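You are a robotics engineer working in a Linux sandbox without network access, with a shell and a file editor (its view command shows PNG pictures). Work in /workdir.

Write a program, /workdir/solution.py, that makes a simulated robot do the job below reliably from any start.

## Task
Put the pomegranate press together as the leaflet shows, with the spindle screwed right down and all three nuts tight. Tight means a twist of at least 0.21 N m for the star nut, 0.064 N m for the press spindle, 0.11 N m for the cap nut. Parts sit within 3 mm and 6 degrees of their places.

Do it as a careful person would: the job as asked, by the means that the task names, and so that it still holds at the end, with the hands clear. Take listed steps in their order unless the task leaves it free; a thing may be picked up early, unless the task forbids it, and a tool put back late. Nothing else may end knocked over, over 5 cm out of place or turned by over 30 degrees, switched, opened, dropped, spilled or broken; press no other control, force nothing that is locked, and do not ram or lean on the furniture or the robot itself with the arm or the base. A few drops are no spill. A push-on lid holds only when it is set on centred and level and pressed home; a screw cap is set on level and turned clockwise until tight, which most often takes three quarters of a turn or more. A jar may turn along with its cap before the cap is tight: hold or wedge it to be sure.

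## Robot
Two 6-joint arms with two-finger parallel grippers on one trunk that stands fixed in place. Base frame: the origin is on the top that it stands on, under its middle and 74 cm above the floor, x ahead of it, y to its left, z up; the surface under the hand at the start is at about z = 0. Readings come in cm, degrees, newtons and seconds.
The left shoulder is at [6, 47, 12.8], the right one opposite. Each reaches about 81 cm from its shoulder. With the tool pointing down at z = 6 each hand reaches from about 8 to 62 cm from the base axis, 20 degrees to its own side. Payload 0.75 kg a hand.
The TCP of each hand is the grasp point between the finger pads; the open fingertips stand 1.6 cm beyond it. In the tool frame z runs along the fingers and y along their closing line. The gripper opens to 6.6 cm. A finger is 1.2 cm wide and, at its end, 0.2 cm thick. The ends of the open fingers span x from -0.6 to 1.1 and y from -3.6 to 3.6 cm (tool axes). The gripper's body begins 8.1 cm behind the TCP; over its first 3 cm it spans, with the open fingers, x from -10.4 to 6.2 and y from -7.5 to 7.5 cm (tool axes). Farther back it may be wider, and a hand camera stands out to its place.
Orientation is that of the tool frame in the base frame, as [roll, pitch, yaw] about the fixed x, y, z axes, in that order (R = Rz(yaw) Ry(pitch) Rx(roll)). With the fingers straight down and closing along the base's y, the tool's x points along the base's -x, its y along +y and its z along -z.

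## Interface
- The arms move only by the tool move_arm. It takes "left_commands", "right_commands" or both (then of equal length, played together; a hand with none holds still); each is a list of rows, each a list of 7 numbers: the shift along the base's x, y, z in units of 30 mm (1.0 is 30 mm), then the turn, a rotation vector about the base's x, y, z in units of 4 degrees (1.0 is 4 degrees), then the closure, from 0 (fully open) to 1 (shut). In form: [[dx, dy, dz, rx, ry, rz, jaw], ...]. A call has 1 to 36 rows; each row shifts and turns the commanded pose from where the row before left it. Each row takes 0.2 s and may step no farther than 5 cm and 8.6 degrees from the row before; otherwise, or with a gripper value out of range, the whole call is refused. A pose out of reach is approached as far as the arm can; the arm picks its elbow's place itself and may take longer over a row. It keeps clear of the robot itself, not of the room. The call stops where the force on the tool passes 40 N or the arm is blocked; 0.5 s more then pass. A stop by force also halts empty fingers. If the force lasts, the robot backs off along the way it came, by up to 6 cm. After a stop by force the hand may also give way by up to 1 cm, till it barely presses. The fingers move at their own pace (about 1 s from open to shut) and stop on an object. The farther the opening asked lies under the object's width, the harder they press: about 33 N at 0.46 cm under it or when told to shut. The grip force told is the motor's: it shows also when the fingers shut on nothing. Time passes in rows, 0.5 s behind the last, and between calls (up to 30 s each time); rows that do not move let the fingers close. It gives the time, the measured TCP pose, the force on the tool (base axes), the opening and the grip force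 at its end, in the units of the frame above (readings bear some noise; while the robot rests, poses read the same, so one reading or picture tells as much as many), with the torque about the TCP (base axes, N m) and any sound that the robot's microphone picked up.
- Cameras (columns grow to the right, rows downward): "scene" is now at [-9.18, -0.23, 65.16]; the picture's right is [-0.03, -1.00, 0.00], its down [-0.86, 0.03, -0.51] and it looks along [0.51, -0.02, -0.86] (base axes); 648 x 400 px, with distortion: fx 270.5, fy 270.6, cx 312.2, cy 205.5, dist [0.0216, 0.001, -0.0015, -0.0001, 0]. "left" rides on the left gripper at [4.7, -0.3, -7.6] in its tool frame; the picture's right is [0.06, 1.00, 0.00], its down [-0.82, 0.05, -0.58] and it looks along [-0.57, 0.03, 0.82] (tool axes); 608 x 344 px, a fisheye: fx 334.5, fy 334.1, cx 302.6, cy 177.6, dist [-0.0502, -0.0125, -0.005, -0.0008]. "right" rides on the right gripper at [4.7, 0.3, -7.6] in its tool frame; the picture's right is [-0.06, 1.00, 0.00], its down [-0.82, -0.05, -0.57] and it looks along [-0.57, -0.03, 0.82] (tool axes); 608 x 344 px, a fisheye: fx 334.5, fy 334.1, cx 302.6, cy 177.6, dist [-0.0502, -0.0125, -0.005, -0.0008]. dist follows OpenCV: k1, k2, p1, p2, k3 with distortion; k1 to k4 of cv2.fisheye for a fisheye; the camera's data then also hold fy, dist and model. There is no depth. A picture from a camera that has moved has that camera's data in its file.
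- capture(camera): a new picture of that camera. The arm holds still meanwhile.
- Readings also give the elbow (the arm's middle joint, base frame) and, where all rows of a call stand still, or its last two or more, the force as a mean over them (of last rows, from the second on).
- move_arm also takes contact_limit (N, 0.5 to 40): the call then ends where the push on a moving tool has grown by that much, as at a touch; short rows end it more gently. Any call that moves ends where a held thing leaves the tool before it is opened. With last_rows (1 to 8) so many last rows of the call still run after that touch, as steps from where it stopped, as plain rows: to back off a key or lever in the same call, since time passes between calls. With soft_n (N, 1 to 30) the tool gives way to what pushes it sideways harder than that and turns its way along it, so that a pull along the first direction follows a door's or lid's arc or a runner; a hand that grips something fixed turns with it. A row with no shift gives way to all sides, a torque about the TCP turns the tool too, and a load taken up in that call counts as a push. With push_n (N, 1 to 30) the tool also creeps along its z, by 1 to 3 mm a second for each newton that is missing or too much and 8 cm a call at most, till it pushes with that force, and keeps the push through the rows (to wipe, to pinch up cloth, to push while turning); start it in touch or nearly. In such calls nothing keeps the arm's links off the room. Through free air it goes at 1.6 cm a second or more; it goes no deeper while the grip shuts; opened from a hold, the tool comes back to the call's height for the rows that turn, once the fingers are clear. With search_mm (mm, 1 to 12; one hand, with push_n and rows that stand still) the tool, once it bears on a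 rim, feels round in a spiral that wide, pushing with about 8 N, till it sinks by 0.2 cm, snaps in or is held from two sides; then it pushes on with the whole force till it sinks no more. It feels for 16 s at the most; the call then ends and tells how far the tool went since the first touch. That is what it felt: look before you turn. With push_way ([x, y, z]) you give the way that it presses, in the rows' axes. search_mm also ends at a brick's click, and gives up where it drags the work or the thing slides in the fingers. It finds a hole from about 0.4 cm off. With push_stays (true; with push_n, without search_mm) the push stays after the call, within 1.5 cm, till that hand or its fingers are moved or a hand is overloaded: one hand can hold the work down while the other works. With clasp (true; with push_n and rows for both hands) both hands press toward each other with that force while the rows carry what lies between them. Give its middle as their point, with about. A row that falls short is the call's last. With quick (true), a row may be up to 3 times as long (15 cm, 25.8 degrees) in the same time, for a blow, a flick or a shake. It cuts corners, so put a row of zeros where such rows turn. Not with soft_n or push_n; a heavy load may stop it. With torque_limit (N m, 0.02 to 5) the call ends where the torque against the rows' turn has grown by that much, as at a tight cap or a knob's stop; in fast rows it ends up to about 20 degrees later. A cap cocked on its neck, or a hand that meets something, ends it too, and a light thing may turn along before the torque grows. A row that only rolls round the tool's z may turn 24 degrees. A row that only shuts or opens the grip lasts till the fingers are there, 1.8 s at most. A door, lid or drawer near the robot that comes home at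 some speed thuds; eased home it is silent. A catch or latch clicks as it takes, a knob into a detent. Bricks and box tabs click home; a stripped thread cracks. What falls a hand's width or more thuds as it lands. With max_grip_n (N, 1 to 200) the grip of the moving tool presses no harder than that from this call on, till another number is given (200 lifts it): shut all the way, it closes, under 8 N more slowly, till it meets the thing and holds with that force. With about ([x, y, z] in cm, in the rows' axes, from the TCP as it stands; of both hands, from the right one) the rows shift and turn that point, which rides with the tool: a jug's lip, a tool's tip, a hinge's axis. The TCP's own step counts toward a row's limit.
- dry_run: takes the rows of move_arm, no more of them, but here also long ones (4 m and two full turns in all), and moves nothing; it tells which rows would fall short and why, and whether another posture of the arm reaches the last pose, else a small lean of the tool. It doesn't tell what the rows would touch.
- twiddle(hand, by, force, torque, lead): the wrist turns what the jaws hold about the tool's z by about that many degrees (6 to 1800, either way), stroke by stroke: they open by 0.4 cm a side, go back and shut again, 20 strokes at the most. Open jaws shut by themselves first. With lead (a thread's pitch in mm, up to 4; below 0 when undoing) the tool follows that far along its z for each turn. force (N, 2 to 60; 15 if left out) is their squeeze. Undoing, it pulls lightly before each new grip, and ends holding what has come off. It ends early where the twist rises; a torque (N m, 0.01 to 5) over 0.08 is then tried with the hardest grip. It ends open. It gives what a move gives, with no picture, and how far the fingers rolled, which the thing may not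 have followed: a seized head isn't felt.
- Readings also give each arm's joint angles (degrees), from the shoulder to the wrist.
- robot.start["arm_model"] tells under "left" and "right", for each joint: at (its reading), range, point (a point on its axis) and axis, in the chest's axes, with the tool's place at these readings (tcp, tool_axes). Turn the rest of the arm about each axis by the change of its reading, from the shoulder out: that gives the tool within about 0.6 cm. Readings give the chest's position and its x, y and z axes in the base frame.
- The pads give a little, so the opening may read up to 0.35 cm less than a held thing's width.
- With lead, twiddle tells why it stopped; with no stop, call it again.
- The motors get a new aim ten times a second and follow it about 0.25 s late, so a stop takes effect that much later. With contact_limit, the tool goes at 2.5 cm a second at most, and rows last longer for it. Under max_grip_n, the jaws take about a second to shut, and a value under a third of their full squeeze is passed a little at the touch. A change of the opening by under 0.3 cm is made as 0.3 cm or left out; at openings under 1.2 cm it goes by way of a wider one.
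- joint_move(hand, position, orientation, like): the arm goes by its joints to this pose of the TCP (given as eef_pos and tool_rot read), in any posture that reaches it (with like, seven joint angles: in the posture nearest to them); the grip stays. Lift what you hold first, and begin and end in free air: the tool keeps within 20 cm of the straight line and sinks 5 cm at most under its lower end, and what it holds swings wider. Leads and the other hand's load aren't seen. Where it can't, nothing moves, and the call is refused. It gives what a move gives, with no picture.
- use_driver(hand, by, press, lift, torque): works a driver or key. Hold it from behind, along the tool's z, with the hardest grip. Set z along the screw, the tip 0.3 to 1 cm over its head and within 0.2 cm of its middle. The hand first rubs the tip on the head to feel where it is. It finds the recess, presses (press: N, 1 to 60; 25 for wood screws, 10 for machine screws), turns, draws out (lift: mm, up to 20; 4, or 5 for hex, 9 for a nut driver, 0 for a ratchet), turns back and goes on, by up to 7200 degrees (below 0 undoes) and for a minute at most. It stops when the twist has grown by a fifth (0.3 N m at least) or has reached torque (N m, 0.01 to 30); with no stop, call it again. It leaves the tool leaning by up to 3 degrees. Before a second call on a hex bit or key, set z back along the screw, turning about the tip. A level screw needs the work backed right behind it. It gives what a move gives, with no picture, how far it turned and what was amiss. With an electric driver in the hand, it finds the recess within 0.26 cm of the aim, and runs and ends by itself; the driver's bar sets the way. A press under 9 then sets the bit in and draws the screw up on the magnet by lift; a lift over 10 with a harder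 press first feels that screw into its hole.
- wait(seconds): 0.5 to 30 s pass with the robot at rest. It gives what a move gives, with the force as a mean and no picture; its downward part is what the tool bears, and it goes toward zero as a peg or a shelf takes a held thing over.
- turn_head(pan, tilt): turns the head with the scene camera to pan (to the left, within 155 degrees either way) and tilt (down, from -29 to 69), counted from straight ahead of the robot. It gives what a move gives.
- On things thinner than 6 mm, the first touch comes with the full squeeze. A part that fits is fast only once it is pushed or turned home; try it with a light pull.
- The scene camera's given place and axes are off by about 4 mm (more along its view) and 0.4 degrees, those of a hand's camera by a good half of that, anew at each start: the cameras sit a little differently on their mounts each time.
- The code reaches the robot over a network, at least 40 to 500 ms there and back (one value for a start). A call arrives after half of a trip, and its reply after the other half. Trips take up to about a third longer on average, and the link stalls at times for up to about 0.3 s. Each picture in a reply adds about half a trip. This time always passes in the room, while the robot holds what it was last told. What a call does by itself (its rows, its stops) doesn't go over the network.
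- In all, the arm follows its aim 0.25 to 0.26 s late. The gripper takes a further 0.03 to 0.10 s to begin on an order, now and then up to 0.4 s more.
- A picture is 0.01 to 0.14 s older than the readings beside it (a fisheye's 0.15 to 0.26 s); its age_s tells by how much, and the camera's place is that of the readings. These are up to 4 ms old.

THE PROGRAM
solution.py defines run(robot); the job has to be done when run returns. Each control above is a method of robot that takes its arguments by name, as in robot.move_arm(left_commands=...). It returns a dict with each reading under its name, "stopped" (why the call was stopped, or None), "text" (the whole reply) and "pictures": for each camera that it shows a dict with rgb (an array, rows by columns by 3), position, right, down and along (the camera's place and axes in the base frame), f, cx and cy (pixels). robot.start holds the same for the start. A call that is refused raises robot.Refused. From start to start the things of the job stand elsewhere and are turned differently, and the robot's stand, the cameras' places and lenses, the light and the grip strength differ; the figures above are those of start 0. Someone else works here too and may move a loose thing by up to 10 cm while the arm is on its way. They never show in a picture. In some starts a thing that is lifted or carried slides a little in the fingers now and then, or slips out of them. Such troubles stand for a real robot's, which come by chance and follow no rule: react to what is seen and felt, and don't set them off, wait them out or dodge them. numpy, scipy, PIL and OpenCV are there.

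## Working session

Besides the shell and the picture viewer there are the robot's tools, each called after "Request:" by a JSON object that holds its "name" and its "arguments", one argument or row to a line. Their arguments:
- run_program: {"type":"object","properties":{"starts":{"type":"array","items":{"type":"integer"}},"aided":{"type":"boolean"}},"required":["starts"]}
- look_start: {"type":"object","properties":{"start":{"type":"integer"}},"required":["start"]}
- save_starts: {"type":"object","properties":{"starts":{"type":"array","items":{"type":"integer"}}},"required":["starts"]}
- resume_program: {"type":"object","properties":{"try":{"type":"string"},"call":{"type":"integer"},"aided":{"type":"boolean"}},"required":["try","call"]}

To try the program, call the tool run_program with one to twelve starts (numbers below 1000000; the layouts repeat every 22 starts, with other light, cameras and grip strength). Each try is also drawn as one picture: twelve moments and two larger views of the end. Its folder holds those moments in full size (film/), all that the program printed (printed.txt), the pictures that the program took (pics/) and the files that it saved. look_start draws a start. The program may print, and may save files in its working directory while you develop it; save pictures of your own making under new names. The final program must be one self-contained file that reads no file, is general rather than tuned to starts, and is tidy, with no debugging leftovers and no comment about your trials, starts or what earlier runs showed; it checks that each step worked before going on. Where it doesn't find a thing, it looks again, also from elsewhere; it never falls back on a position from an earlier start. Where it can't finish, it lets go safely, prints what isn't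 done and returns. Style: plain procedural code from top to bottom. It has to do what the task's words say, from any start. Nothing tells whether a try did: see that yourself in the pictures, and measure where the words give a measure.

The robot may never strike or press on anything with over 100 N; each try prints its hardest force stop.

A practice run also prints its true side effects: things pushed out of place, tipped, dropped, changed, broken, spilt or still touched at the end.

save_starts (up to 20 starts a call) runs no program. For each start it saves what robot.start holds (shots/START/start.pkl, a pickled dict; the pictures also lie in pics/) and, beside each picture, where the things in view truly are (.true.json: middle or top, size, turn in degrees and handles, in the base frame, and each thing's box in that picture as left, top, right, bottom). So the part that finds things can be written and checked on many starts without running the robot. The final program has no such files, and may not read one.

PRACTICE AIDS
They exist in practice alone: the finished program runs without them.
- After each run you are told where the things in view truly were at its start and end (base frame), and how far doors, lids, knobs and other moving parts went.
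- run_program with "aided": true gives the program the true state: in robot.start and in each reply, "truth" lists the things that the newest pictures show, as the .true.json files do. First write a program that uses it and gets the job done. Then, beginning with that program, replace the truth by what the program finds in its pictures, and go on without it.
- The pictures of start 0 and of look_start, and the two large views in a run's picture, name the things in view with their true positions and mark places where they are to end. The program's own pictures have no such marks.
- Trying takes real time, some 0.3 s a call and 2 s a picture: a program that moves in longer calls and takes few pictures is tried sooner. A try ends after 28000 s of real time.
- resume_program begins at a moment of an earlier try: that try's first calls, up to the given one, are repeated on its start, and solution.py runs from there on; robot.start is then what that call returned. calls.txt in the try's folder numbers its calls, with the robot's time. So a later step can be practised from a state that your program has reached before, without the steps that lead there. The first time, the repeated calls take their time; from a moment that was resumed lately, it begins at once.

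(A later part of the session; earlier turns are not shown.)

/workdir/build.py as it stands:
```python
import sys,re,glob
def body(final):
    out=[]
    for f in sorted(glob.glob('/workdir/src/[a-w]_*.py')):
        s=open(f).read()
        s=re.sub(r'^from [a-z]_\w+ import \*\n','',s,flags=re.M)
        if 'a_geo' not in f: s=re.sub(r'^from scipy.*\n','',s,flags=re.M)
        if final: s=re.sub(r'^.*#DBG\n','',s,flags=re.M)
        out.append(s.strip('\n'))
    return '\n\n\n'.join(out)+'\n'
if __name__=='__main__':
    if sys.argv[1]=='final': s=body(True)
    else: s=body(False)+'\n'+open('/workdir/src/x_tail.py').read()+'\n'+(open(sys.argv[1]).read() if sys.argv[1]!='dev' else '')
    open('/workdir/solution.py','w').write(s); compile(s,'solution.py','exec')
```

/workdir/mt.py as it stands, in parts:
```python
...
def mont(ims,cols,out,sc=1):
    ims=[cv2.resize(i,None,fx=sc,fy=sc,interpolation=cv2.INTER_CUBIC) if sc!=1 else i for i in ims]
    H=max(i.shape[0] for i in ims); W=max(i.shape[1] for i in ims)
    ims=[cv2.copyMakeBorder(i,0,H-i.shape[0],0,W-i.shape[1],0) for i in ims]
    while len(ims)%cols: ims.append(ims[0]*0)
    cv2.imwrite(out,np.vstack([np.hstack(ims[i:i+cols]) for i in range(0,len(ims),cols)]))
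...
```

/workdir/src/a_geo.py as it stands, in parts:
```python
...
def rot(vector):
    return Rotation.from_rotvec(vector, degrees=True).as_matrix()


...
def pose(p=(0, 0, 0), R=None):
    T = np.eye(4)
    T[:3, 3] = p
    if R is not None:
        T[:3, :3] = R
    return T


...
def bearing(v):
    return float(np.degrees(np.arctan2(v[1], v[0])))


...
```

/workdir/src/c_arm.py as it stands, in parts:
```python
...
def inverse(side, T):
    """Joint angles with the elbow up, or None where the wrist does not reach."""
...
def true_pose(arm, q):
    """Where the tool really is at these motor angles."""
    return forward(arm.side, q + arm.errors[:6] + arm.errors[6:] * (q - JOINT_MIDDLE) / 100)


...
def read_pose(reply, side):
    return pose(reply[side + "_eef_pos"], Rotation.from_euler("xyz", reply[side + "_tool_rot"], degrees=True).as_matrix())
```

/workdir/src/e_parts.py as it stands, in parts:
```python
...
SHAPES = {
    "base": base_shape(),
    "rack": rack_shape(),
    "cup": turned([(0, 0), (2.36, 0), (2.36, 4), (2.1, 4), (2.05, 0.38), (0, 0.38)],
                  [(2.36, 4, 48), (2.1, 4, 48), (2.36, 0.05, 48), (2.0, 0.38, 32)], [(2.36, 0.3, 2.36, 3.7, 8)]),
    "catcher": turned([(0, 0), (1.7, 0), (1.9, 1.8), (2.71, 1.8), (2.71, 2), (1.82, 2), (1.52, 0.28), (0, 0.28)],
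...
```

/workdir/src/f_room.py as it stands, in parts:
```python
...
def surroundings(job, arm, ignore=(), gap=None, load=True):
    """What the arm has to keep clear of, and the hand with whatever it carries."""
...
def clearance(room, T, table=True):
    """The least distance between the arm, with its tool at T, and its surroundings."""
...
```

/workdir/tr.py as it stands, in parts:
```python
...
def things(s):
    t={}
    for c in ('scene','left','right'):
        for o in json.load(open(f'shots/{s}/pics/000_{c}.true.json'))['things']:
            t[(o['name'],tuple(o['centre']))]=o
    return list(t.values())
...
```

```bash
cd /workdir && cat src/h_look.py src/j_steps.py src/x_tail.py
```

```text
from g_move import *
from scipy.optimize import least_squares
# ---------------------------------------------------------------- measuring with the hand cameras

FINGER_OUTLINE = np.array([(-3.3, 0.88, -7.2), (-0.1, 0, 1.66), (0.9, 0, 1.7), (0.85, 0.25, 1.62), (1.76, 2.15, -2.85),
                           (2.54, 2.0, -4.29), (2.54, 2.6, -4.29), (3.2, 3.0, -5.6), (2.0, 5.0, -8.1), (0, 3, -9.5)])


def finger_shape(sign):
    shape = new_shape()
    for a, b, count in (((1.0, 0, 1.62), (-0.103, -0.005, 1.663), 6), ((-0.103, -0.005, 1.663), (-2.523, 0.664, -5), 24),
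                        ((0.883, 0.3, 1.5), (1.689, 2.011, -2.5), 20), ((2.539, 1.6, -4.294), (2.539, 2.2, -4.294), 4)):
        add_line(shape, np.multiply(a, (1, sign, 1)), np.multiply(b, (1, sign, 1)), count)
    return shape


def finger_mask(lens, mount, gap):
    mask = np.zeros(lens.size[::-1], np.uint8)
    outline = np.linspace(FINGER_OUTLINE, np.roll(FINGER_OUTLINE, -1, 0), 8, endpoint=False, axis=1).reshape(-1, 3)
    for sign in (-1, 1):
        pixels = project(lens, apply(inv(mount), (outline + (0, gap / 2, 0)) * (1, sign, 1)))
        cv2.fillPoly(mask, [np.round(pixels * 8).astype(np.int32)], 1, shift=3)
    return cv2.dilate(mask, np.ones((5, 5), np.uint8)).astype(np.float32)


def hand_view(job, arm):
    picture = job.robot.capture(camera=arm.side)["pictures"][arm.side]
    q = inverse(arm.side, camera_pose(picture) @ inv(arm.told_mount))
    arm.q = arm.q if q is None else q
    arm.hand.T = hand_pose(arm)
    view = make_view(picture, frame(arm.hand.T @ arm.mount))
    view.mask = finger_mask(view.lens, arm.mount, arm.gap)
    return view


def looking_at(arm, point, distance, azimuth, lean=0.0, bank=0.0):
    """The tool pose that shows the point between the fingers."""
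    T = tool_pose((0, 0, 0), azimuth, lean) @ pose(R=rot((bank, 0, 0)))
    return shifted(T, point - apply(T @ arm.mount, (0, 0, distance)))


def calibrate_mount(job, arm):
    """Finds where the camera really sits from the edges of the fingers at several openings."""
    camera = frame(arm.told_mount, (0.2, 0.2, 0.3, 0.2, 0.2, 0.2))
    sights = []
    for gap in (3.0, 4.8, FULL_GAP):
        set_gap(job, arm, gap)
        relax(job, arm)
        view = make_view(job.robot.capture(camera=arm.side)["pictures"][arm.side], camera)
        sights.append((view, [frame(pose((0, sign * arm.gap / 2, 0)), shape=finger_shape(sign)) for sign in (-1, 1)], []))
    fit(sights, (25, 14, 8, 4, 2))
    arm.mount = camera.T


def shift_scores(view, edges, reach):
    """For each shift of the edges in the picture, how well they then lie on edges that run the same way."""
    if not hasattr(view, "slopes"):
        clear = 1 if view.mask is None else 1 - view.mask[..., None]
        view.slopes = [cv2.Sobel(view.soft, -1, dx, 1 - dx) / 8 * clear for dx in (1, 0)]
    gx, gy = (cv2.copyMakeBorder(g, *[reach] * 4, cv2.BORDER_CONSTANT) for g in view.slopes)
    some = slice(None, None, len(edges.index) // 130 + 1)
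    scores = []
    for (x, y), (a, b) in zip(np.round(edges.pixels[some]).astype(int), edges.normals[some]):
        X, Y = (g[y:y + 2 * reach + 1, x:x + 2 * reach + 1] for g in (gx, gy))
        strength = np.maximum(norm(X * a + Y * b) - norm(X * b - Y * a), 0)
        scores.append(strength / (strength + 6))
    return cv2.GaussianBlur(np.mean(scores, 0), (0, 0), 1.2)


def search(view, body, bodies, solids, radius, turns=(0,)):
    """Moves the frame that carries the bodies to where their edges match best, and refines it. Gives the match."""
    start, camera = body.T, world(view.camera)
    guesses = []
    for turn in turns:
        body.T = start @ spin(turn)
        found = [visible_edges(view, other, bodies + solids) for other in bodies]
        edges = Record(**{key: np.concatenate([getattr(e, key) for e in found]) for key in ("index", "pixels", "normals")})
        if len(edges.index) < 10:
            continue
        middle = np.vstack([apply(world(e.body), e.points) for e in found]).mean(0)
        reach = int(min(radius * view.lens.f[0] / norm(middle - camera[:3, 3]), 60)) + 2
        scores = shift_scores(view, edges, reach)
        rows, columns = np.nonzero(scores == cv2.dilate(scores, np.ones((5, 5))))
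        for k in np.argsort(-scores[rows, columns])[:3]:
            ray = camera[:3, :3] @ pixel_rays(view.lens, pixels_of(view, middle) + (columns[k] - reach, rows[k] - reach))[0]
            sight = middle - camera[:3, 3]
            shift = ray * (sight[2] / ray[2] if unit(sight)[2] < -0.5 else norm(sight)) - sight
            above = np.eye(4) if body.parent is None else world(body.parent)
            guesses.append((scores[rows[k], columns[k]], inv(above) @ shifted(world(body), shift)))
    guesses.sort(key=lambda guess: -guess[0])
    best = 0.0, start
    for score, T in guesses[:4]:
        if score > 0.7 * guesses[0][0]:
            body.T = T
            fit([(view, bodies, solids)], (6, 3, 2))
            best = max(best, (agreement(view, bodies, solids), body.T), key=lambda pair: pair[0])
    body.T = best[1]
    return best[0]


def solve_errors(arm, base, sightings):
    """Joint offsets and gains, and the base's place, that explain all sightings of the base. Gives each one's misfit."""
    first = base.T

    def misfits(x):
        arm.errors, base.T = x[:12], first @ flat(x[12], x[13], 0, x[14])
        return np.array([as_six(inv(base.T) @ true_pose(arm, q) @ seen) / (0.12, 0.12, 0.12, 0.3, 0.3, 0.4)
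                         for q, seen in sightings])

    spread = np.r_[0.7, 0.7, 0.7, 2, 2.5, 4, np.full(6, 0.8), 1, 1, 3]
    x = least_squares(lambda x: np.r_[misfits(x).ravel(), x / spread], np.zeros(15), loss="soft_l1", f_scale=1.5).x
    return norm(misfits(x))


def calibrate_arm(job, arm, count):
    """Looks at the base from well spread postures to learn how the tool's true pose differs from the read one."""
    base = job.things["base"]
    room = surroundings(job, arm, gap=FULL_GAP)
    centre = apply(base.T, (0, -2, 4))
    toward = bearing(centre - SHOULDER[arm.side])
    poses = [looking_at(arm, centre, distance, toward + azimuth, lean, bank) for distance in (26, 32)
             for azimuth in range(-120, 121, 30) for lean in (-10, 10, 30, 45) for bank in (-12, 12)]
    poses = [(motor_angles(arm, T), T) for T in poses]
    poses = [(q, T) for q, T in poses if within_limits(q, 4) and abs(q[3]) < 50 and clearance(room, T) > 4]
    sightings, visited = [], [arm.q]
    for _ in range(2 * count):
        if not poses or len(sightings) >= count:
            break
        spread = [min(norm((q - v) * (2, 2, 1, 2, 1, 0.5)) for v in visited) for q, _ in poses]
        q, T = poses.pop(int(np.argmax(spread)))
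        try:
            travel(job, arm, T)
        except Trouble:
            continue
        visited.append(q)
        view = hand_view(job, arm)
        seen = frame(flat(*base.T[:2, 3], 0, yaw_of(base.T)), (2, 2, 1, 3, 3, 6), shape=base.shape)
        carried = [frame(thing.T, parent=seen, shape=thing.shape) for thing in job.things.values() if thing.parent is base]
        first = len(sightings) < 2
        if search(view, seen, [seen] + carried, [], 4.5 if first else 2, range(-12, 13, 4) if first else (-2, 2)) > 0.3:
            sightings.append((arm.q, inv(arm.hand.T) @ seen.T))
            base.T = flat(*base.T[:2, 3], 0, yaw_of(base.T))
            misfits = solve_errors(arm, base, sightings)
    if len(sightings) < 3 or np.median(misfits) > 5:
        raise Trouble("the base was not seen well enough to calibrate the arm")
    arm.calibrated = True
    return misfits
from h_look import *
# ---------------------------------------------------------------- taking parts up


def part(width, pinch, grips, seats, entry, turn=15, force=20, opening=2.0, leans=(0, 10, 20, 30, 40, -10, -20), lift=1.5):
    """width across the fingers; pinch: how far along the tool's z the grips lie; grips: (x, y, z, azimuth) on the part;
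    seats: its places on the base; entry: the height at which it first meets its guide; turn: its symmetry."""
    return Record(width=width, pinch=np.array(pinch, float), grips=grips, seats=seats, entry=entry, turn=turn, force=force,
                  opening=min(width + opening, FULL_GAP), leans=leans, lift=lift)


PARTS = {
    "cup": part(4.72, (0.3, 0, 0.5), [(0, 0, 2.9, 0)], [(*CUP_RING, 1.2)], 1.45, force=12),
    "catcher": part(5.42, (0.3, 0, 0.7), [(0, 0, 1.9, 0)], [(*CUP_RING, 3.4)], 5.2, force=12),
    "pan": part(0.24, (0.4, 0, 1.05), [(*xy, 1.2, bearing(xy) + side) for xy in circle(4.56, 12)[[1, 2, 3, 4, 5, 7, 11]]
                                      for side in (-90, 90)], [(0, 0, 6)], ROD_TOP, turn=360, force=200, leans=(0, 10, -10, 20)),
    "disc": part(5.44, (0.4, 0, 1.25), [(0, 0, 0.65, 0)], [(0, 0, 6.42)], 7.3, leans=(0, 8, -8)),
    "basket": part(0.23, (0.3, 0, 0.5), [(0, 2.95, 4.6, 0), (0, -2.95, 4.6, 0)], [(0, 0, 6.42)], 7.65, force=200),
    "plunger": part(1.6, (0.3, 0, 0.5), [(0, 0, 5.0, 0)], [(0, 0, 7.6)], 11.95),
    "tube": part(1.6, (0.3, 0, 0.5), [(0, 0, 7.5, 0), (0, 0, 5.5, 0)], [(x, 0, 6.42) for x in RODS], ROD_TOP, force=200, lift=5,
                 leans=(20, 30, 10, 40, 0, 50)),
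    "bar": part(3.18, (0.3, 0, 0.7), [(0, 0, 1.3, 0), (-3, 0, 1.3, 0), (3, 0, 1.3, 0)], [(0, 0, 15.5)], ROD_TOP, turn=180, force=200),
    "washer": part(1.6, (0.45, 0, 1.3), [(0, 0, 0.1, 0)], [(x, 0, 17.3) for x in RODS], ROD_TOP, force=8, opening=1.2),
    "star": part(3.1, (0, 0, 0.9), [(0, 0, 1.05, 0)], [(x, 0, 17.5) for x in RODS], ROD_TOP, leans=(0,)),
    "spindle": part(2.6, (0, 0, 0.7), [(0, 0, 5.0, 0)], [(0, 0, 13.5)], 17.3, leans=(0,), lift=3.5),
    "grip": part(5.4, (0.3, 0, 1.25), [(0, 0, 0.65, 0)], [(0, 0, 19.3)], 21.7, leans=(0, 10, 20)),
    "cap": part(2.2, (0, 0, 1.15), [(0, 0, 0.75, 0)], [(0, 0, 20.5)], 21.7, leans=(0,)),
}
HOVER = 2.5


def grasp_pose(spec, grip, lean):
    """The tool's pose in the part's axes."""
    return tool_pose(grip[:3], grip[3], lean) @ pose(-spec.pinch)


def fitted(job):
    base = job.things["base"]
    return [base] + [thing for thing in job.things.values() if thing.parent is base]


def ease(arm, room, poses):
    """How comfortable a set of tool poses is: below zero if one of them is blocked or out of reach."""
    angles = [motor_angles(arm, T) for T in poses]
    if not all(within_limits(q, 1.5) for q in angles):
        return -9.0
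    slack = min(np.minimum(q - JOINT_LOW, JOINT_HIGH - q).min() for q in angles)
    gap = min(clearance(room, T, table=False) for T in poses)
    return gap - 0.3 if gap < 0.3 else min(gap, 1.5) + min(slack, 15) / 15 - max(abs(q[3]) for q in angles) / 90


def pick_choices(job, arm, thing, grasp):
    spec = PARTS[thing.kind]
    room = surroundings(job, arm, [thing], spec.opening, load=False)
    poses = [world(thing) @ spin(turn) @ grasp for turn in range(0, 360, spec.turn)]
    return [(ease(arm, room, [T, raised(T, 3), raised(T, 6)]), T) for T in poses]


def seat_choices(job, arm, thing, grasp, seat):
    spec = PARTS[thing.kind]
    room = surroundings(job, arm, [other for other in fitted(job) if other.kind == "pan"] + [thing], spec.opening, load=False)
    heights = np.linspace(0, spec.entry - seat[2] + HOVER, 4)
    poses = [job.things["base"].T @ pose(seat) @ spin(turn) @ grasp for turn in range(0, 360, spec.turn)]
    return [(ease(arm, room, [raised(T, h) for h in heights]), T) for T in poses]


def best_of(choices):
    return max(choices, key=lambda choice: choice[0])


def choose_grasp(job, arm, thing, seat):
    spec = PARTS[thing.kind]
    choices = []
    for rank, lean in enumerate(spec.leans):
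        for order, grip in enumerate(spec.grips):
            grasp = grasp_pose(spec, grip, lean)
            score = best_of(seat_choices(job, arm, thing, grasp, seat))[0]
            if score > 0:
                other, T = best_of(pick_choices(job, arm, thing, grasp))
                choices.append((min(score, other) * 0.9 ** rank * 0.99 ** order, T))
        if choices and best_of(choices)[0] > 2.5 * 0.9 ** (rank + 1):
            break
    return best_of(choices + [(-9, None)])


def neighbours(job, thing):
    centre = world(thing)[:3, 3]
    return [other for other in job.things.values() if other is not thing and other.seen
            and norm(world(other)[:3, 3] - centre) < 25]


def measure_loose(job, arm, thing, radius):
    """Fits a part that stands on the table to a new picture."""
    view = hand_view(job, arm)
    spec = PARTS[thing.kind]
    thing.prior, thing.sigma = thing.T, np.array([radius, radius, 0.1, 0.3, 0.3, 0 if spec.turn == 15 and thing.kind not in ("star", "grip") else 10])
    turns = (0,) if thing.kind not in ("star", "grip", "pan", "bar") or radius < 1 else (-20, 0, 20) if thing.kind == "star" else (-10, -5, 0, 5, 10)
    match = search(view, thing, [thing], neighbours(job, thing), radius, turns)
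    thing.sigma = np.zeros(6)
    return match


def take(job, arm, thing, grasp):
    """Looks at the part, grips it with the tool at this pose, and lifts it."""
    spec = PARTS[thing.kind]
    set_gap(job, arm, FULL_GAP)
    corners = apply(world(thing), thing.shape.corners)
    centre, size = (corners.max(0) + corners.min(0)) / 2, np.ptp(corners, axis=0).max()
    look = shifted(grasp, centre - apply(grasp @ arm.mount, (0, -1.5, 13 + 0.5 * size)))
    room = surroundings(job, arm)
    while clearance(room, look) < 2 and look[2, 3] < 25:
        look = raised(look, 1)
    travel(job, arm, look)
    before = world(thing)
    if measure_loose(job, arm, thing, 2.0) < 0.25:
        raise Trouble(f"{thing.name} is not where it was seen")
    round_part = spec.turn == 15
    grasp = shifted(grasp, (world(thing) - before)[:3, 3]) if round_part else world(thing) @ inv(before) @ grasp
    set_gap(job, arm, spec.opening)
    above = raised(grasp, corners[:, 2].max() + 2.6 - grasp[2, 3])
    slide(job, arm, above)
    settle(job, arm, above, tolerance=0.15)
    slide(job, arm, grasp, 0.5)
    settle(job, arm, grasp, spec.pinch, 0.06)
    match = measure_loose(job, arm, thing, 0.4)
    print('  at grasp', match, as_six(inv(grasp) @ world(thing)), miss(arm, grasp))  #DBG
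    pinch(job, arm, thing)
    slide(job, arm, raised(hand_pose(arm), spec.lift), 0.6)


def pinch(job, arm, thing):
    spec = PARTS[thing.kind]
    held = inv(hand_pose(arm)) @ world(thing)
    set_gap(job, arm, 0, spec.force)
    print('  gap', arm.gap, job.reply[arm.side + '_finger_force'])  #DBG
    if not spec.width - 0.45 < arm.gap < spec.width + 0.45:
        raise Trouble(f"the fingers did not close on {thing.name}")
    thing.parent = frame(pose(spec.pinch), parent=arm.hand)
    thing.T = pose(-spec.pinch) @ held
    arm.load = thing


# ---------------------------------------------------------------- putting parts on the base


def measure_held(job, arm, view, radius):
    hold = arm.load.parent
    hold.prior, hold.sigma = hold.T, np.array([0.2, 0.1, 0.2, 1.5, 3, 3])
    match = search(view, hold, [arm.load], [], radius)
    hold.sigma = np.zeros(6)
    return match


def measure_base(job, arm, view, radius):
    base = job.things["base"]
    base.prior = base.T = flat(*base.T[:2, 3], 0, yaw_of(base.T))
    base.sigma = np.array([radius, radius, 0.12, 0.25, 0.25, 2 * radius])
    match = search(view, base, fitted(job), [arm.load] if arm.load else [], radius)
    base.sigma = np.zeros(6)
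    return match


def lined_up(job, arm, seat):
    """The tool's pose that has the held part on its seat, with the least turn from how it is now."""
    target = job.things["base"].T @ pose(seat)
    turn, step = yaw_of(inv(target) @ world(arm.load)), PARTS[arm.load.kind].turn
    return target @ spin(turn if step == 15 else round(turn / step) * step) @ inv(in_hand(arm))


def let_go(job, arm, seat):
    thing, base = arm.load, job.things["base"]
    relax(job, arm)
    set_gap(job, arm, PARTS[thing.kind].opening - 0.8)
    turn = yaw_of(inv(base.T) @ world(thing))
    thing.T, thing.parent, arm.load = flat(*seat, turn), base, None


def insert(job, arm, seat):
    thing = arm.load
    spec = PARTS[thing.kind]
    depth = spec.entry - seat[2]
    _, T = best_of(seat_choices(job, arm, thing, inv(in_hand(arm)), seat))
    travel(job, arm, raised(T, depth + HOVER))
    view = hand_view(job, arm)
    print('  hover', measure_held(job, arm, view, 0.6), measure_base(job, arm, view, 0.6), as_six(thing.parent.T))  #DBG
    T = lined_up(job, arm, seat)
    point = in_hand(arm)[:3, 3]
    slide(job, arm, raised(T, depth + 0.6), 0.5)
    view = hand_view(job, arm)
    print('  entry', measure_held(job, arm, view, 0.2), measure_base(job, arm, view, 0.3), as_six(thing.parent.T), as_six(inv(T) @ lined_up(job, arm, seat)))  #DBG
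    T = lined_up(job, arm, seat)
    settle(job, arm, raised(T, depth + 0.25), point)
    for height in [depth - 0.3, depth - 0.8] + list(np.arange(depth - 2, 0.5, -3)) + [0]:
        height = max(height, -0.1)
        slide(job, arm, raised(T, height), 0.25 if height > depth - 1 else 0.6, free=False)
        print('   down', round(height, 2), miss(arm, raised(T, height), point), job.reply[arm.side + '_force'])  #DBG
        if miss(arm, raised(T, height), point)[2] < -0.7:
            break
    return T


def put_on(job, arm, seat):
    T = insert(job, arm, seat)
    top = PARTS[arm.load.kind].entry + arm.load.shape.corners[:, 2].max()
    let_go(job, arm, seat)
    slide(job, arm, raised(hand_pose(arm), 4), 0.6)
    set_gap(job, arm, FULL_GAP if False else arm.gap)
import pickle, numpy as np
np.set_printoptions(precision=2,suppress=True,linewidth=200)
NAMES={'press base':'base','juice cup':'cup','seed catcher':'catcher','juice pan':'pan','drain disc':'disc','press basket':'basket','press plunger':'plunger','spacer tube':'tube','crossbar':'bar','washer':'washer','star nut':'star','press spindle':'spindle','hand grip':'grip','cap nut':'cap'}
def truth_pose(o):
    k=NAMES[o['name']]; c=np.array(o['centre']); T=flat(*c,o['yaw'])@pose(R=rot((o['tilt'],0,0)))
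    return T@pose((0,{'base':3.46,'pan':1.55}.get(k,0),-o['size'][2]/2))
def truth_things(truth):
    out={}
    for o in truth:
        if o['name'] in NAMES:
            k=NAMES[o['name']]; n=k
            if k in('tube','washer','star'): n=k+(' 2' if k+' 1' in out else ' 1')
            out[n]=truth_pose(o)
    return out
class Spy:
    "records calls and pictures"
    def __init__(s,robot,verbose=False): s.r=robot; s.start=robot.start; s.Refused=robot.Refused; s.log=[]; s.shots=[]; s.last=robot.start; s.verbose=verbose; s.tag=''; s.truth=robot.start.get('truth')
    def __getattr__(s,name):
        def call(**kw):
            r=getattr(s.r,name)(**kw)
            if 'time' in r and 'left_eef_pos' in r: s.last=r
            for c,p in (r.get('pictures') or {}).items():
                s.truth=r.get('truth')
                s.shots.append(dict(tag=s.tag,cam=c,pic=p,truth=r.get('truth'),call=len(s.log)+1,state={k:v for k,v in s.last.items() if k not in('pictures','text','truth')}))
            s.log.append((name,kw,{k:v for k,v in r.items() if k not in('pictures',)}))
            if r.get('stopped') or (s.verbose and name not in('capture','move_arm')): print(len(s.log),name,'STOP',r.get('stopped'),'|',r['text'][:300] if name!='move_arm' else '')
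            return r
        return call
    def save(s,**extra): pickle.dump(dict(log=s.log,shots=s.shots,**extra),open('data.pkl','wb'))
def dev_job(robot):
    job=Record(robot=robot,reply=robot.start,arms={h:new_arm(robot.start,h) for h in('left','right')},things={},clutter=[],leaflet=(48.,-32.,22.))
    for n,T in truth_things(robot.start['truth']).items():
        t=frame(T,shape=SHAPES[n.split()[0]]); t.seen=True; t.name=n; t.kind=n.split()[0]; job.things[n]=t
    return job

def cloud(job,h):
    "true minus believed for things in the last picture"
    return truth_things(job.robot.truth)
def dump(job,name):
    r=job.robot; job.robot=None; rep=job.reply; job.reply={k:v for k,v in rep.items() if k!='pictures'}
    pickle.dump(job,open(f'state_{name}.pkl','wb')); job.robot=r; job.reply=rep; print(f'== {name} call {len(r.log)} t={rep.get("time")}')
def restore(robot,run,name):
    job=pickle.load(open(f'/workdir/runs/{run}/state_{name}.pkl','rb')); job.robot=robot
    for t in job.things.values(): t.shape=SHAPES[t.name.split()[0]]
    return job

import os
_search=search; SEEN=[]
def draw(view,bodies,solids,tag):
    im=cv2.resize((255*(view.rgb[:,:,::-1]/255.)**.75).astype(np.uint8),None,fx=1.5,fy=1.5,interpolation=cv2.INTER_CUBIC) if not hasattr(view,'im') else view.im
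    for b in bodies:
        e=visible_edges(view,b,list(bodies)+list(solids))
        if not len(e.index): continue
        find_edges(e,2); w=edge_errors(e,1.0)[2]
        for p,ww in zip(e.pixels,w): cv2.circle(im,tuple(np.round(((p+.5)*1.5-.5)*16).astype(int)),16,(0,255,0) if ww>.15 else (255,0,255),-1,cv2.LINE_AA,4)
    if not hasattr(view,'im'): view.no=len(SEEN); SEEN.append(tag); view.tag=''
    view.im=im; view.tag+=tag+' '; o=im[::-1,::-1].copy(); cv2.putText(o,f'{view.no} {view.tag}',(4,16),0,.6,(0,255,255),1)
    os.makedirs('fits',exist_ok=True); cv2.imwrite(f'fits/{view.no:03d}.jpg',o,[1,88])
def search(view,body,bodies,solids,*a,**k):
    m=_search(view,body,bodies,solids,*a,**k); draw(view,bodies,solids,f"{getattr(bodies[0],'name','')} {m:.2f}"); return m
def report(job,names=None):
    job.robot.capture(camera='scene'); tr=job.robot.truth; T=truth_things(tr)
    for n,P in T.items():
        if n!='base' and norm((inv(T['base'])@P)[:2,3])<11: print('   true',n,(inv(T['base'])@P)[:3,3],round(tilt_of(P)),round(yaw_of(inv(T['base'])@P)),end=';')
    print(' base',as_six(T['base'])[[0,1,5]])
```

Request:
{"name": "resume_program", "arguments": {
  "try": "011_start3",
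  "call": 55,
  "aided": true
}}

```text
start 3: the program crashed; ended at 231 s after 40 calls; force stops 3, the hardest at 52 N; side effects: press base is still touched; press sieve is still touched; picture: runs/012_start3/film.png
truly, at the start (base frame, cm): press base middle [32.1, -15.0, 9.5], turned -90.0 degrees; juice cup middle [47.1, -20.8, 2.0], turned -147.0 degrees; seed catcher middle [24.6, -37.8, 1.0], turned -90.0 degrees; juice pan middle [33.6, 6.2, 0.8], turned 86.0 degrees; drain disc middle [17.7, 4.6, 0.6], turned -17.0 degrees; press basket middle [16.6, -13.3, 2.8], turned -27.0 degrees; press plunger middle [40.4, 25.7, 2.9], turned 99.0 degrees; spacer tube middle [46.5, -29.5, 5.3], turned -90.0 degrees; spacer tube middle [46.5, -34.5, 5.3], turned -90.0 degrees; crossbar middle [18.2, -29.8, 0.9], turned -91.0 degrees; hand grip middle [23.2, -48.6, 0.6], turned -63.0 degrees; star nut middle [33.3, -31.9, 0.9], turned 43.0 degrees; star nut middle [32.7, -39.3, 0.9], turned 1.0 degrees; press spindle middle [63.5, -28.9, 1.3], turned 54.0 degrees; cap nut middle [40.2, -45.7, 0.9], turned -130.0 degrees; tasting pick middle [45.3, 48.4, 4.3], turned -90.0 degrees
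truly, at the end (base frame, cm): press base middle [25.0, -32.9, 10.5], turned -158.0 degrees; juice cup middle [24.0, -28.0, 4.5], turned -136.0 degrees; seed catcher middle [18.8, -43.0, 1.0], turned -106.0 degrees; juice pan middle [33.6, 6.2, 0.8], turned 86.0 degrees; drain disc middle [17.7, 4.6, 0.6], turned -17.0 degrees; press basket middle [16.6, -13.3, 2.8], turned -27.0 degrees; press plunger middle [40.4, 25.7, 2.9], turned 99.0 degrees; spacer tube middle [46.5, -29.5, 5.3], turned -90.0 degrees; spacer tube middle [46.5, -34.5, 5.3], turned -90.0 degrees; crossbar middle [16.1, -30.7, 0.9], turned -90.0 degrees; washer middle [46.4, -45.3, 1.7], turned -90.0 degrees; washer middle [46.4, -49.9, 1.7], turned -90.0 degrees; hand grip middle [23.2, -48.6, 0.6], turned -63.0 degrees; press spindle middle [63.5, -28.9, 1.3], turned 54.0 degrees; cap nut middle [40.2, -45.7, 0.9], turned -130.0 degrees; glazed scallop middle [27.4, 34.8, 1.4], turned -130.0 degrees
cup 1.8960412766737345 (array([  -0.18,    0.1 ,    3.44, -170.76,   45.76,   14.94]), array([34.35, 27.79, 88.99, -6.05, 56.67, 30.01]))
  at grasp 0.3161927520619647 [  0.79   0.04   3.43 170.86 -45.79 -14.91] [ 0.07 -0.02  0.08  0.26 -0.19 -0.06]
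  gap 4.8 10.0
  hover 0.243514793211739 0.04868725335607559 [-0.02  0.06  0.63 -0.77 -0.52  0.47]
  entry 0.3921638040342805 0.06971704485400876 [-0.19 -0.05  0.79 -2.93 -0.26  2.15] [ 0.18  0.43 -0.15  2.42 -0.19 -0.31]
   down -0.05 [ 0.01 -0.27 -0.45 -0.57  0.1  -0.02] [-1.7, 0.4, 10.6]
   down -0.1 [-0.03 -0.29 -0.45 -0.6   0.38 -0.19] [-0.8, 0.7, 10.2]
   down 0 [-0.   -0.26 -0.33 -0.53  0.31 -0.09] [-0.3, 3.6, 10.4]
   true cup [-0.82 -7.63  1.73] 10 24; base [  31.55  -20.02 -130.  ]
== cup call 34 t=218.7
catcher 1.9075866017411705 (array([  0.21,   0.21,   2.6 , -68.88, 166.3 ,   0.  ]), array([ 25.41, -12.35, 146.24,   0.33,  47.92,  65.7 ]))
36 move_arm STOP stopped in row 15 (right hand): the force on the tool passed its limit at 52 N (the readings are from after the stop); the commanded pose is now the measured one | 
38 move_arm STOP stopped in row 5 (right hand): the force on the tool passed its limit at 51 N (the readings are from after the stop); the commanded pose is now the measured one | 
40 move_arm STOP stopped in row 4 (right hand): the force on the tool passed its limit at 46 N (the readings are from after the stop); the commanded pose is now the measured one | 
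Traceback (most recent call last):
  File "solution.py", line 1340, in run
    take(job,R,thing,T); put_on(job,R,seat); report(job); dump(job,n)
    ~~~~^^^^^^^^^^^^^^^
  File "solution.py", line 1170, in take
    travel(job, arm, look)
    ~~~~~~^^^^^^^^^^^^^^^^
  File "solution.py", line 900, in travel
    raise Trouble("no free way to a pose")
<run_path>.Trouble: no free way to a pose
```

View /workdir/start0/pics/000_scene.png

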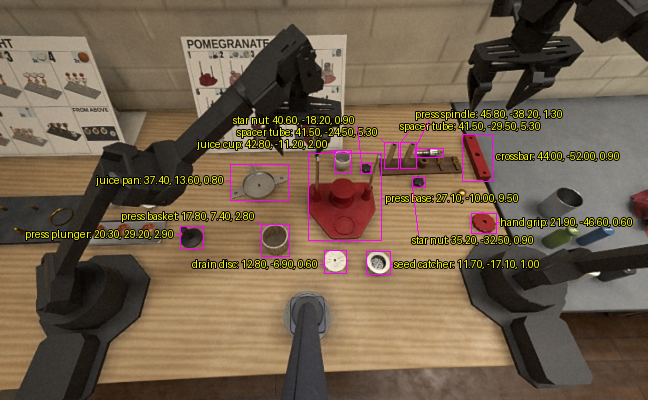

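View /workdir/runs/012_start3/film.png

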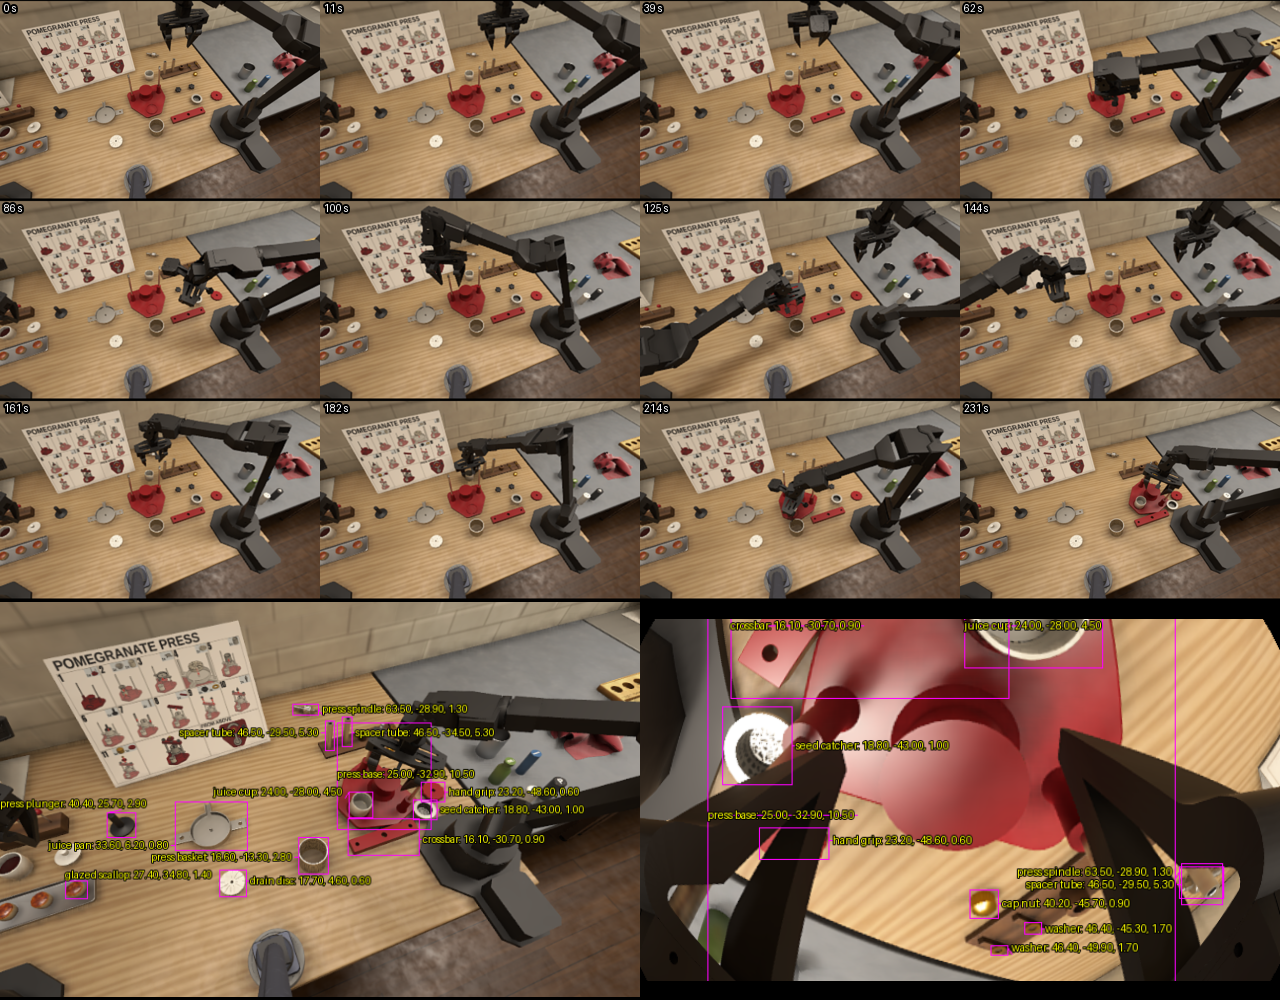

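```bash
cd /workdir && cat runs/012_start3/calls.txt | tail -50; ls runs/012_start3 runs/012_start3/fits; cat mont.py mt.py
```

```text
46 125.2 s capture
47 133.0 s move_arm
48 133.3 s capture
49 139.5 s move_arm
50 139.9 s capture
51 144.2 s move_arm
52 144.6 s capture
53 148.9 s move_arm
54 149.2 s capture
55 153.2 s move_arm
56 154.8 s move_arm
57 159.5 s move_arm
58 159.8 s capture
59 161.4 s move_arm
60 165.2 s move_arm
61 167.0 s move_arm
62 169.8 s move_arm
63 171.6 s move_arm
64 173.4 s move_arm
65 175.3 s move_arm
66 177.1 s move_arm
67 178.9 s move_arm
68 179.3 s capture
69 182.1 s move_arm
70 183.3 s move_arm
71 185.6 s move_arm
72 191.5 s move_arm
73 191.8 s capture
74 194.7 s move_arm
75 194.9 s capture
76 197.0 s move_arm
77 198.8 s move_arm
78 200.7 s move_arm
79 202.5 s move_arm
80 204.3 s move_arm
81 206.1 s move_arm
82 208.2 s move_arm
83 210.2 s move_arm
84 212.0 s move_arm
85 213.0 s move_arm
86 214.5 s move_arm
87 217.5 s move_arm
88 218.7 s move_arm
89 219.2 s capture
90 221.0 s move_arm
91 225.2 s move_arm
92 226.3 s joint_move
93 227.9 s move_arm
94 228.9 s joint_move
95 230.5 s move_arm
runs/012_start3:
calls.txt
data.pkl
film
film.png
fits
pics
printed.txt
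solution.py
state_cup.pkl

runs/012_start3/fits:
000.jpg
001.jpg
002.jpg
003.jpg
import pickle,cv2,numpy as np,sys,json
def load(s): return pickle.load(open(f'shots/{s}/start.pkl','rb'))
for g in range(4):
    ims=[]
    for s in range(g*6,g*6+6):
        im=load(s)['pictures']['scene']['rgb'][:340,:,::-1].copy()
        im=cv2.resize(im,None,fx=1.5,fy=1.5,interpolation=cv2.INTER_CUBIC)
        cv2.putText(im,str(s),(10,30),0,1,(0,255,255),2)
        ims.append(im)
    cv2.imwrite(f'v/m{g}.png',np.vstack([np.hstack(ims[i:i+2]) for i in (0,2,4)]))
for s in range(24):
    t={}
    for c in ('scene','left','right'):
        for o in json.load(open(f'shots/{s}/pics/000_{c}.true.json'))['things']:
            t[(o['name'],tuple(o['centre']))]=o
    print(s,load(s)['head pan, tilt'])
    for k,o in sorted(t.items()): print('   ',o['name'],o['centre'],o['size'],o['yaw'],o['tilt'],o['foot_top_z'])
import pickle,cv2,numpy as np,sys
def mont(ims,cols,out,sc=1):
    ims=[cv2.resize(i,None,fx=sc,fy=sc,interpolation=cv2.INTER_CUBIC) if sc!=1 else i for i in ims]
    H=max(i.shape[0] for i in ims); W=max(i.shape[1] for i in ims)
    ims=[cv2.copyMakeBorder(i,0,H-i.shape[0],0,W-i.shape[1],0) for i in ims]
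    while len(ims)%cols: ims.append(ims[0]*0)
    cv2.imwrite(out,np.vstack([np.hstack(ims[i:i+cols]) for i in range(0,len(ims),cols)]))
def lab(im,t):
    im=np.ascontiguousarray(im); cv2.putText(im,str(t),(4,14),0,0.45,(0,255,255),1); return im
def gam(im,g=0.7): return (255*(im/255.)**g).astype(np.uint8)
if __name__=='__main__':
    d=pickle.load(open(sys.argv[1]+'/data.pkl','rb'))['shots']
    sel=eval(sys.argv[2]); cols=int(sys.argv[3]); sc=float(sys.argv[4]); flip=len(sys.argv)>5 and 'f' in sys.argv[5]; g=0.6 if len(sys.argv)>5 and 'g' in sys.argv[5] else 1
    mont([lab(gam(d[i]['pic']['rgb'][::-1,::-1,::-1] if flip else d[i]['pic']['rgb'][:,:,::-1],g),f"{i} {d[i]['tag']}") for i in sel if i<len(d)],cols,'v/o.png',sc)
    print(len(d))
```

```bash
cd /workdir && cat > fm.py <<'E'
import sys,cv2,glob
from mt import mont
run=glob.glob(f'runs/{int(sys.argv[1]):03d}_*')[0]; sel=eval(sys.argv[2]); cols=int(sys.argv[3]) if len(sys.argv)>3 else 2; sc=float(sys.argv[4]) if len(sys.argv)>4 else .75
ims=[cv2.imread(f'{run}/fits/{i:03d}.jpg') for i in sel]; ims=[i for i in ims if i is not None]
mont([cv2.resize(i,None,fx=sc,fy=sc,interpolation=cv2.INTER_AREA) for i in ims],cols,'v/o.png')
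E
python fm.py 12 'range(4)'
```

```text
(no output)
```

View /workdir/v/o.png

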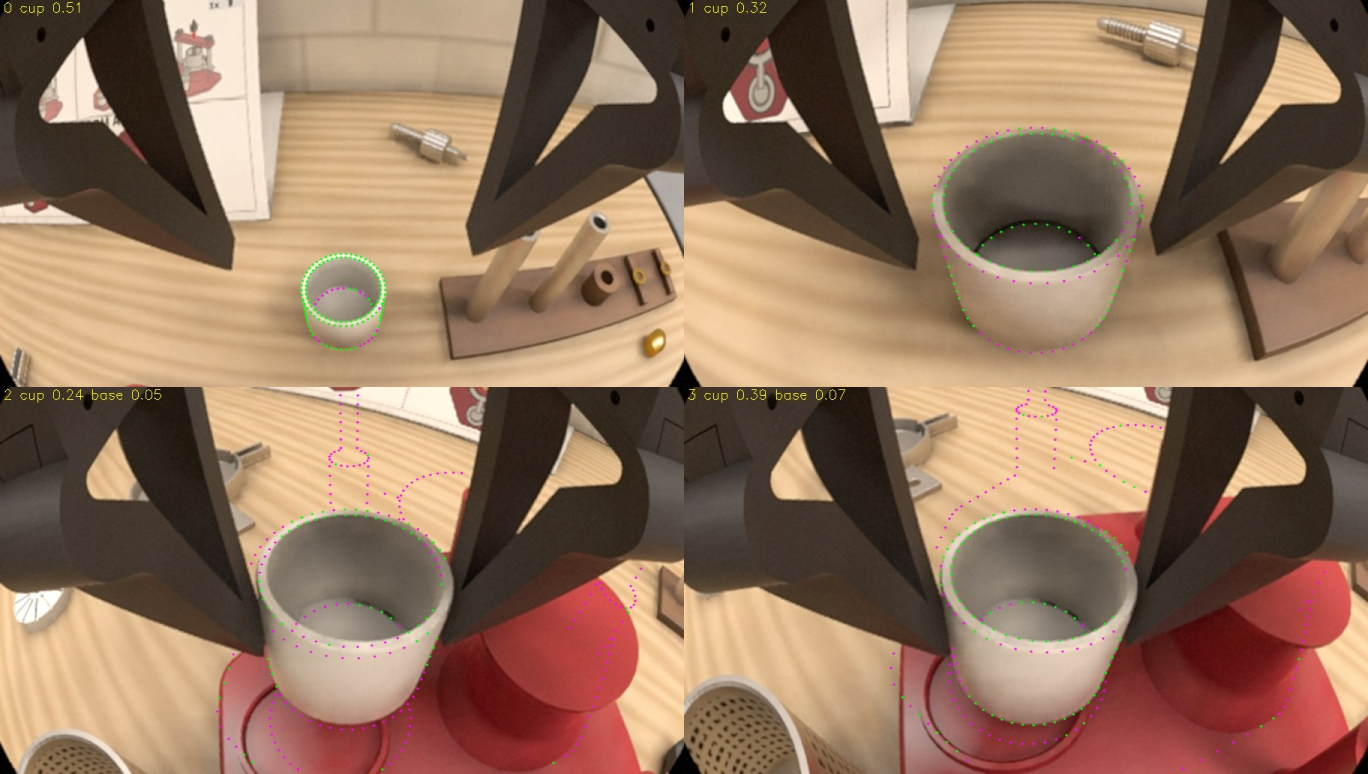

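```bash
cd /workdir && cat > rp.py <<'E'
import sys,pickle,glob
sys.argv=sys.argv
exec(open('/workdir/build.py').read().split("if __name__")[0])
exec(body(False)); exec(open('/workdir/src/x_tail.py').read())
def load(n): return pickle.load(open(glob.glob(f'/workdir/runs/{n:03d}_*')[0]+'/data.pkl','rb'))
def state(n,name):
    job=pickle.load(open(glob.glob(f'/workdir/runs/{n:03d}_*')[0]+f'/state_{name}.pkl','rb'))
    for t in job.things.values(): t.shape=SHAPES[t.name.split()[0]]; t.kind=t.name.split()[0]
    return job
E
cat > t1.py <<'E'
from rp import *
d=load(12)
for i,(n,kw,r) in enumerate(d['log'][:19]):
    if n=='move_arm': print(i+1,n,len(kw['right_commands']),r['time'],r['right_eef_pos'],r['right_tool_rot'],r['right_force'],r['right_finger_gap'])
job=state(11,'cal'); R=job.arms['right']
n,kw,r=d['log'][16]; T=read_pose(d['log'][15][2],'right')
R.gap=4.8
room=surroundings(job,R,[job.things['cup']])
print(job.things['base'].T)
for row in kw['right_commands']:
    T=pose(T[:3,3]+np.array(row[:3])*3,rot(np.array(row[3:6])*4)@T[:3,:3]); q=inverse('right',T); P=true_pose(R,q)
    print(P[:3,3],P[:3,2],bearing(P[:3,0]),q,round(clearance(room,P),2))
E
python t1.py
```

```text
1 move_arm 2 154.8 [25.32, -44.92, 25.23] [179.8, -1.6, -175.3] [-0.2, 0.2, 0.6] 6.59
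2 move_arm 19 159.5 [42.72, -21.45, 15.9] [-178.2, 7.5, -172.7] [-0.6, -1.1, 0.2] 6.59
4 move_arm 2 161.4 [42.73, -21.44, 15.9] [-178.2, 7.5, -172.7] [-1.2, -0.5, 0.2] 6.59
5 move_arm 15 165.2 [47.11, -21.26, 6.24] [-178.4, 7.8, -172.6] [-1.9, -0.6, -0.1] 6.59
6 move_arm 5 167.0 [47.3, -21.17, 6.29] [-178.6, 8.4, -172.5] [-2.9, -2.5, -0.6] 6.59
7 move_arm 10 169.8 [47.29, -21.11, 3.46] [-178.6, 8.2, -172.4] [1.0, 0.6, -0.2] 6.59
8 move_arm 5 171.6 [47.22, -21.2, 3.29] [-178.3, 7.9, -172.4] [-1.7, -1.4, 0.8] 6.59
9 move_arm 5 173.4 [47.24, -21.23, 3.29] [-178.3, 7.9, -172.4] [-0.3, -0.5, 1.1] 6.59
10 move_arm 5 175.3 [47.24, -21.21, 3.28] [-178.3, 8.0, -172.4] [0.0, -1.1, 1.1] 6.59
11 move_arm 5 177.1 [47.24, -21.2, 3.28] [-178.3, 8.0, -172.4] [0.1, -0.4, 1.0] 6.59
12 move_arm 5 178.9 [47.25, -21.2, 3.27] [-178.3, 8.0, -172.4] [-1.1, -0.3, 0.2] 6.59
14 move_arm 2 182.1 [47.27, -21.18, 3.27] [-178.3, 8.1, -172.6] [-1.8, -1.5, 0.6] 4.8
15 move_arm 2 183.3 [47.27, -21.16, 3.27] [-178.4, 8.1, -172.6] [-1.6, -1.1, -0.3] 4.8
16 move_arm 7 185.6 [47.13, -21.26, 3.81] [-177.8, 7.0, -172.7] [2.4, 2.3, -1.9] 4.8
17 move_arm 25 191.5 [27.19, -15.37, 7.66] [-178.9, 8.2, -130.7] [-2.0, -3.3, -2.4] 4.8
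19 move_arm 9 194.7 [26.36, -15.52, 5.53] [-178.2, 7.4, -130.8] [-1.1, -0.9, -1.2] 4.8
[[  0.     1.     0.    35.72]
 [ -1.     0.     0.   -14.87]
 [  0.     0.     1.     0.  ]
 [  0.     0.     0.     1.  ]]
[ 47.37 -20.95   3.99] [ 0.15 -0.01 -0.99] -177.36445770069992 [34.26 28.09 87.17 -6.13 59.68 30.17] 1.54
[ 45.92 -21.86   5.03] [ 0.15 -0.01 -0.99] -177.36355660147714 [34.34 24.3  91.37 -6.16 59.3  30.3 ] 1.48
[ 44.4  -22.8    6.06] [ 0.15 -0.01 -0.99] -177.41134342430513 [34.43 20.54 95.26 -6.09 59.41 30.41] 0.61
[ 42.9  -23.72   7.09] [ 0.15 -0.01 -0.99] -177.45621571229947 [34.52 16.82 98.88 -6.   59.67 30.48] 0.26
[ 41.44 -24.62   8.13] [ 0.15 -0.01 -0.99] -177.4952863593704 [ 34.62  13.1  102.23  -5.9   60.05  30.54] 0.33
[ 39.99 -25.51   9.17] [ 0.15 -0.01 -0.99] -177.42061170731228 [ 34.73   9.38 105.34  -5.8   60.66  30.46] -0.65
[ 38.54 -26.42  10.21] [ 0.15 -0.01 -0.99] -177.32236459912306 [ 34.85   5.66 108.21  -5.73  61.53  30.37] -0.87
[ 37.1  -27.33  11.25] [ 0.15 -0.01 -0.99] -177.22552943596 [ 34.98   1.92 110.85  -5.68  62.65  30.28] -0.22
[ 35.66 -28.24  12.29] [ 0.15 -0.01 -0.99] -177.14814669633105 [ 35.13  -1.83 113.25  -5.62  64.02  30.2 ] 0.39
[ 34.22 -29.15  13.33] [ 0.15 -0.01 -0.99] -177.09320392781788 [ 35.29  -5.6  115.42  -5.54  65.63  30.12] 1.21
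[ 32.78 -30.06  14.37] [ 0.15 -0.01 -0.99] -177.06384100289165 [ 35.47  -9.38 117.35  -5.47  67.5   30.07] 2.43
[ 31.34 -30.97  15.41] [ 0.15 -0.01 -0.99] -177.06346404476753 [ 35.67 -13.16 119.03  -5.39  69.62  30.04] 3.98
[ 31.58 -28.72  14.53] [ 0.14  0.   -0.99] -171.63567027840787 [ 38.52  -9.93 117.57  -5.13  67.8   27.56] 2.73
[ 31.19 -26.85  13.94] [ 0.14  0.02 -0.99] -166.29776900545662 [ 41.36  -8.25 117.02  -4.87  66.35  25.09] 3.18
[ 30.66 -24.98  13.33] [ 0.14  0.03 -0.99] -160.9777957597909 [ 44.2   -6.57 116.47  -4.61  64.89  22.63] 3.46
[ 30.01 -23.13  12.7 ] [ 0.14  0.05 -0.99] -155.67542249736584 [ 47.03  -4.89 115.92  -4.35  63.42  20.17] 3.41
[ 29.23 -21.3   12.05] [ 0.14  0.06 -0.99] -150.39027379928743 [ 49.85  -3.21 115.37  -4.1   61.95  17.71] 3.05
[ 28.32 -19.51  11.38] [ 0.14  0.08 -0.99] -145.12192304277167 [ 52.67  -1.54 114.82  -3.85  60.48  15.25] 2.53
[ 27.29 -17.76  10.7 ] [ 0.13  0.09 -0.99] -139.86989011611178 [ 55.49   0.14 114.27  -3.6   59.    12.8 ] 2.49
[ 26.13 -16.06   9.99] [ 0.13  0.1  -0.99] -134.6336408997827 [ 58.3    1.81 113.72  -3.36  57.53  10.35] 3.43
[ 26.74 -15.59   8.02] [ 0.13  0.09 -0.99] -135.05555381700026 [ 58.05   4.99 113.84  -3.88  54.59  11.01] 2.6
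[ 27.36 -14.63   6.43] [ 0.13  0.1  -0.99] -135.0549799772106 [ 58.01   8.21 113.01  -4.03  51.82  11.2 ] 1.59
[ 27.36 -14.63   6.43] [ 0.13  0.1  -0.99] -135.0549799772106 [ 58.01   8.21 113.01  -4.03  51.82  11.2 ] 1.59
[ 27.36 -14.63   6.43] [ 0.13  0.1  -0.99] -135.0549799772106 [ 58.01   8.21 113.01  -4.03  51.82  11.2 ] 1.59
[ 27.13 -14.79   6.7 ] [ 0.13  0.1  -0.99] -134.87736730298738 [ 58.09   7.44 113.48  -3.83  51.98  10.97] 1.89
```

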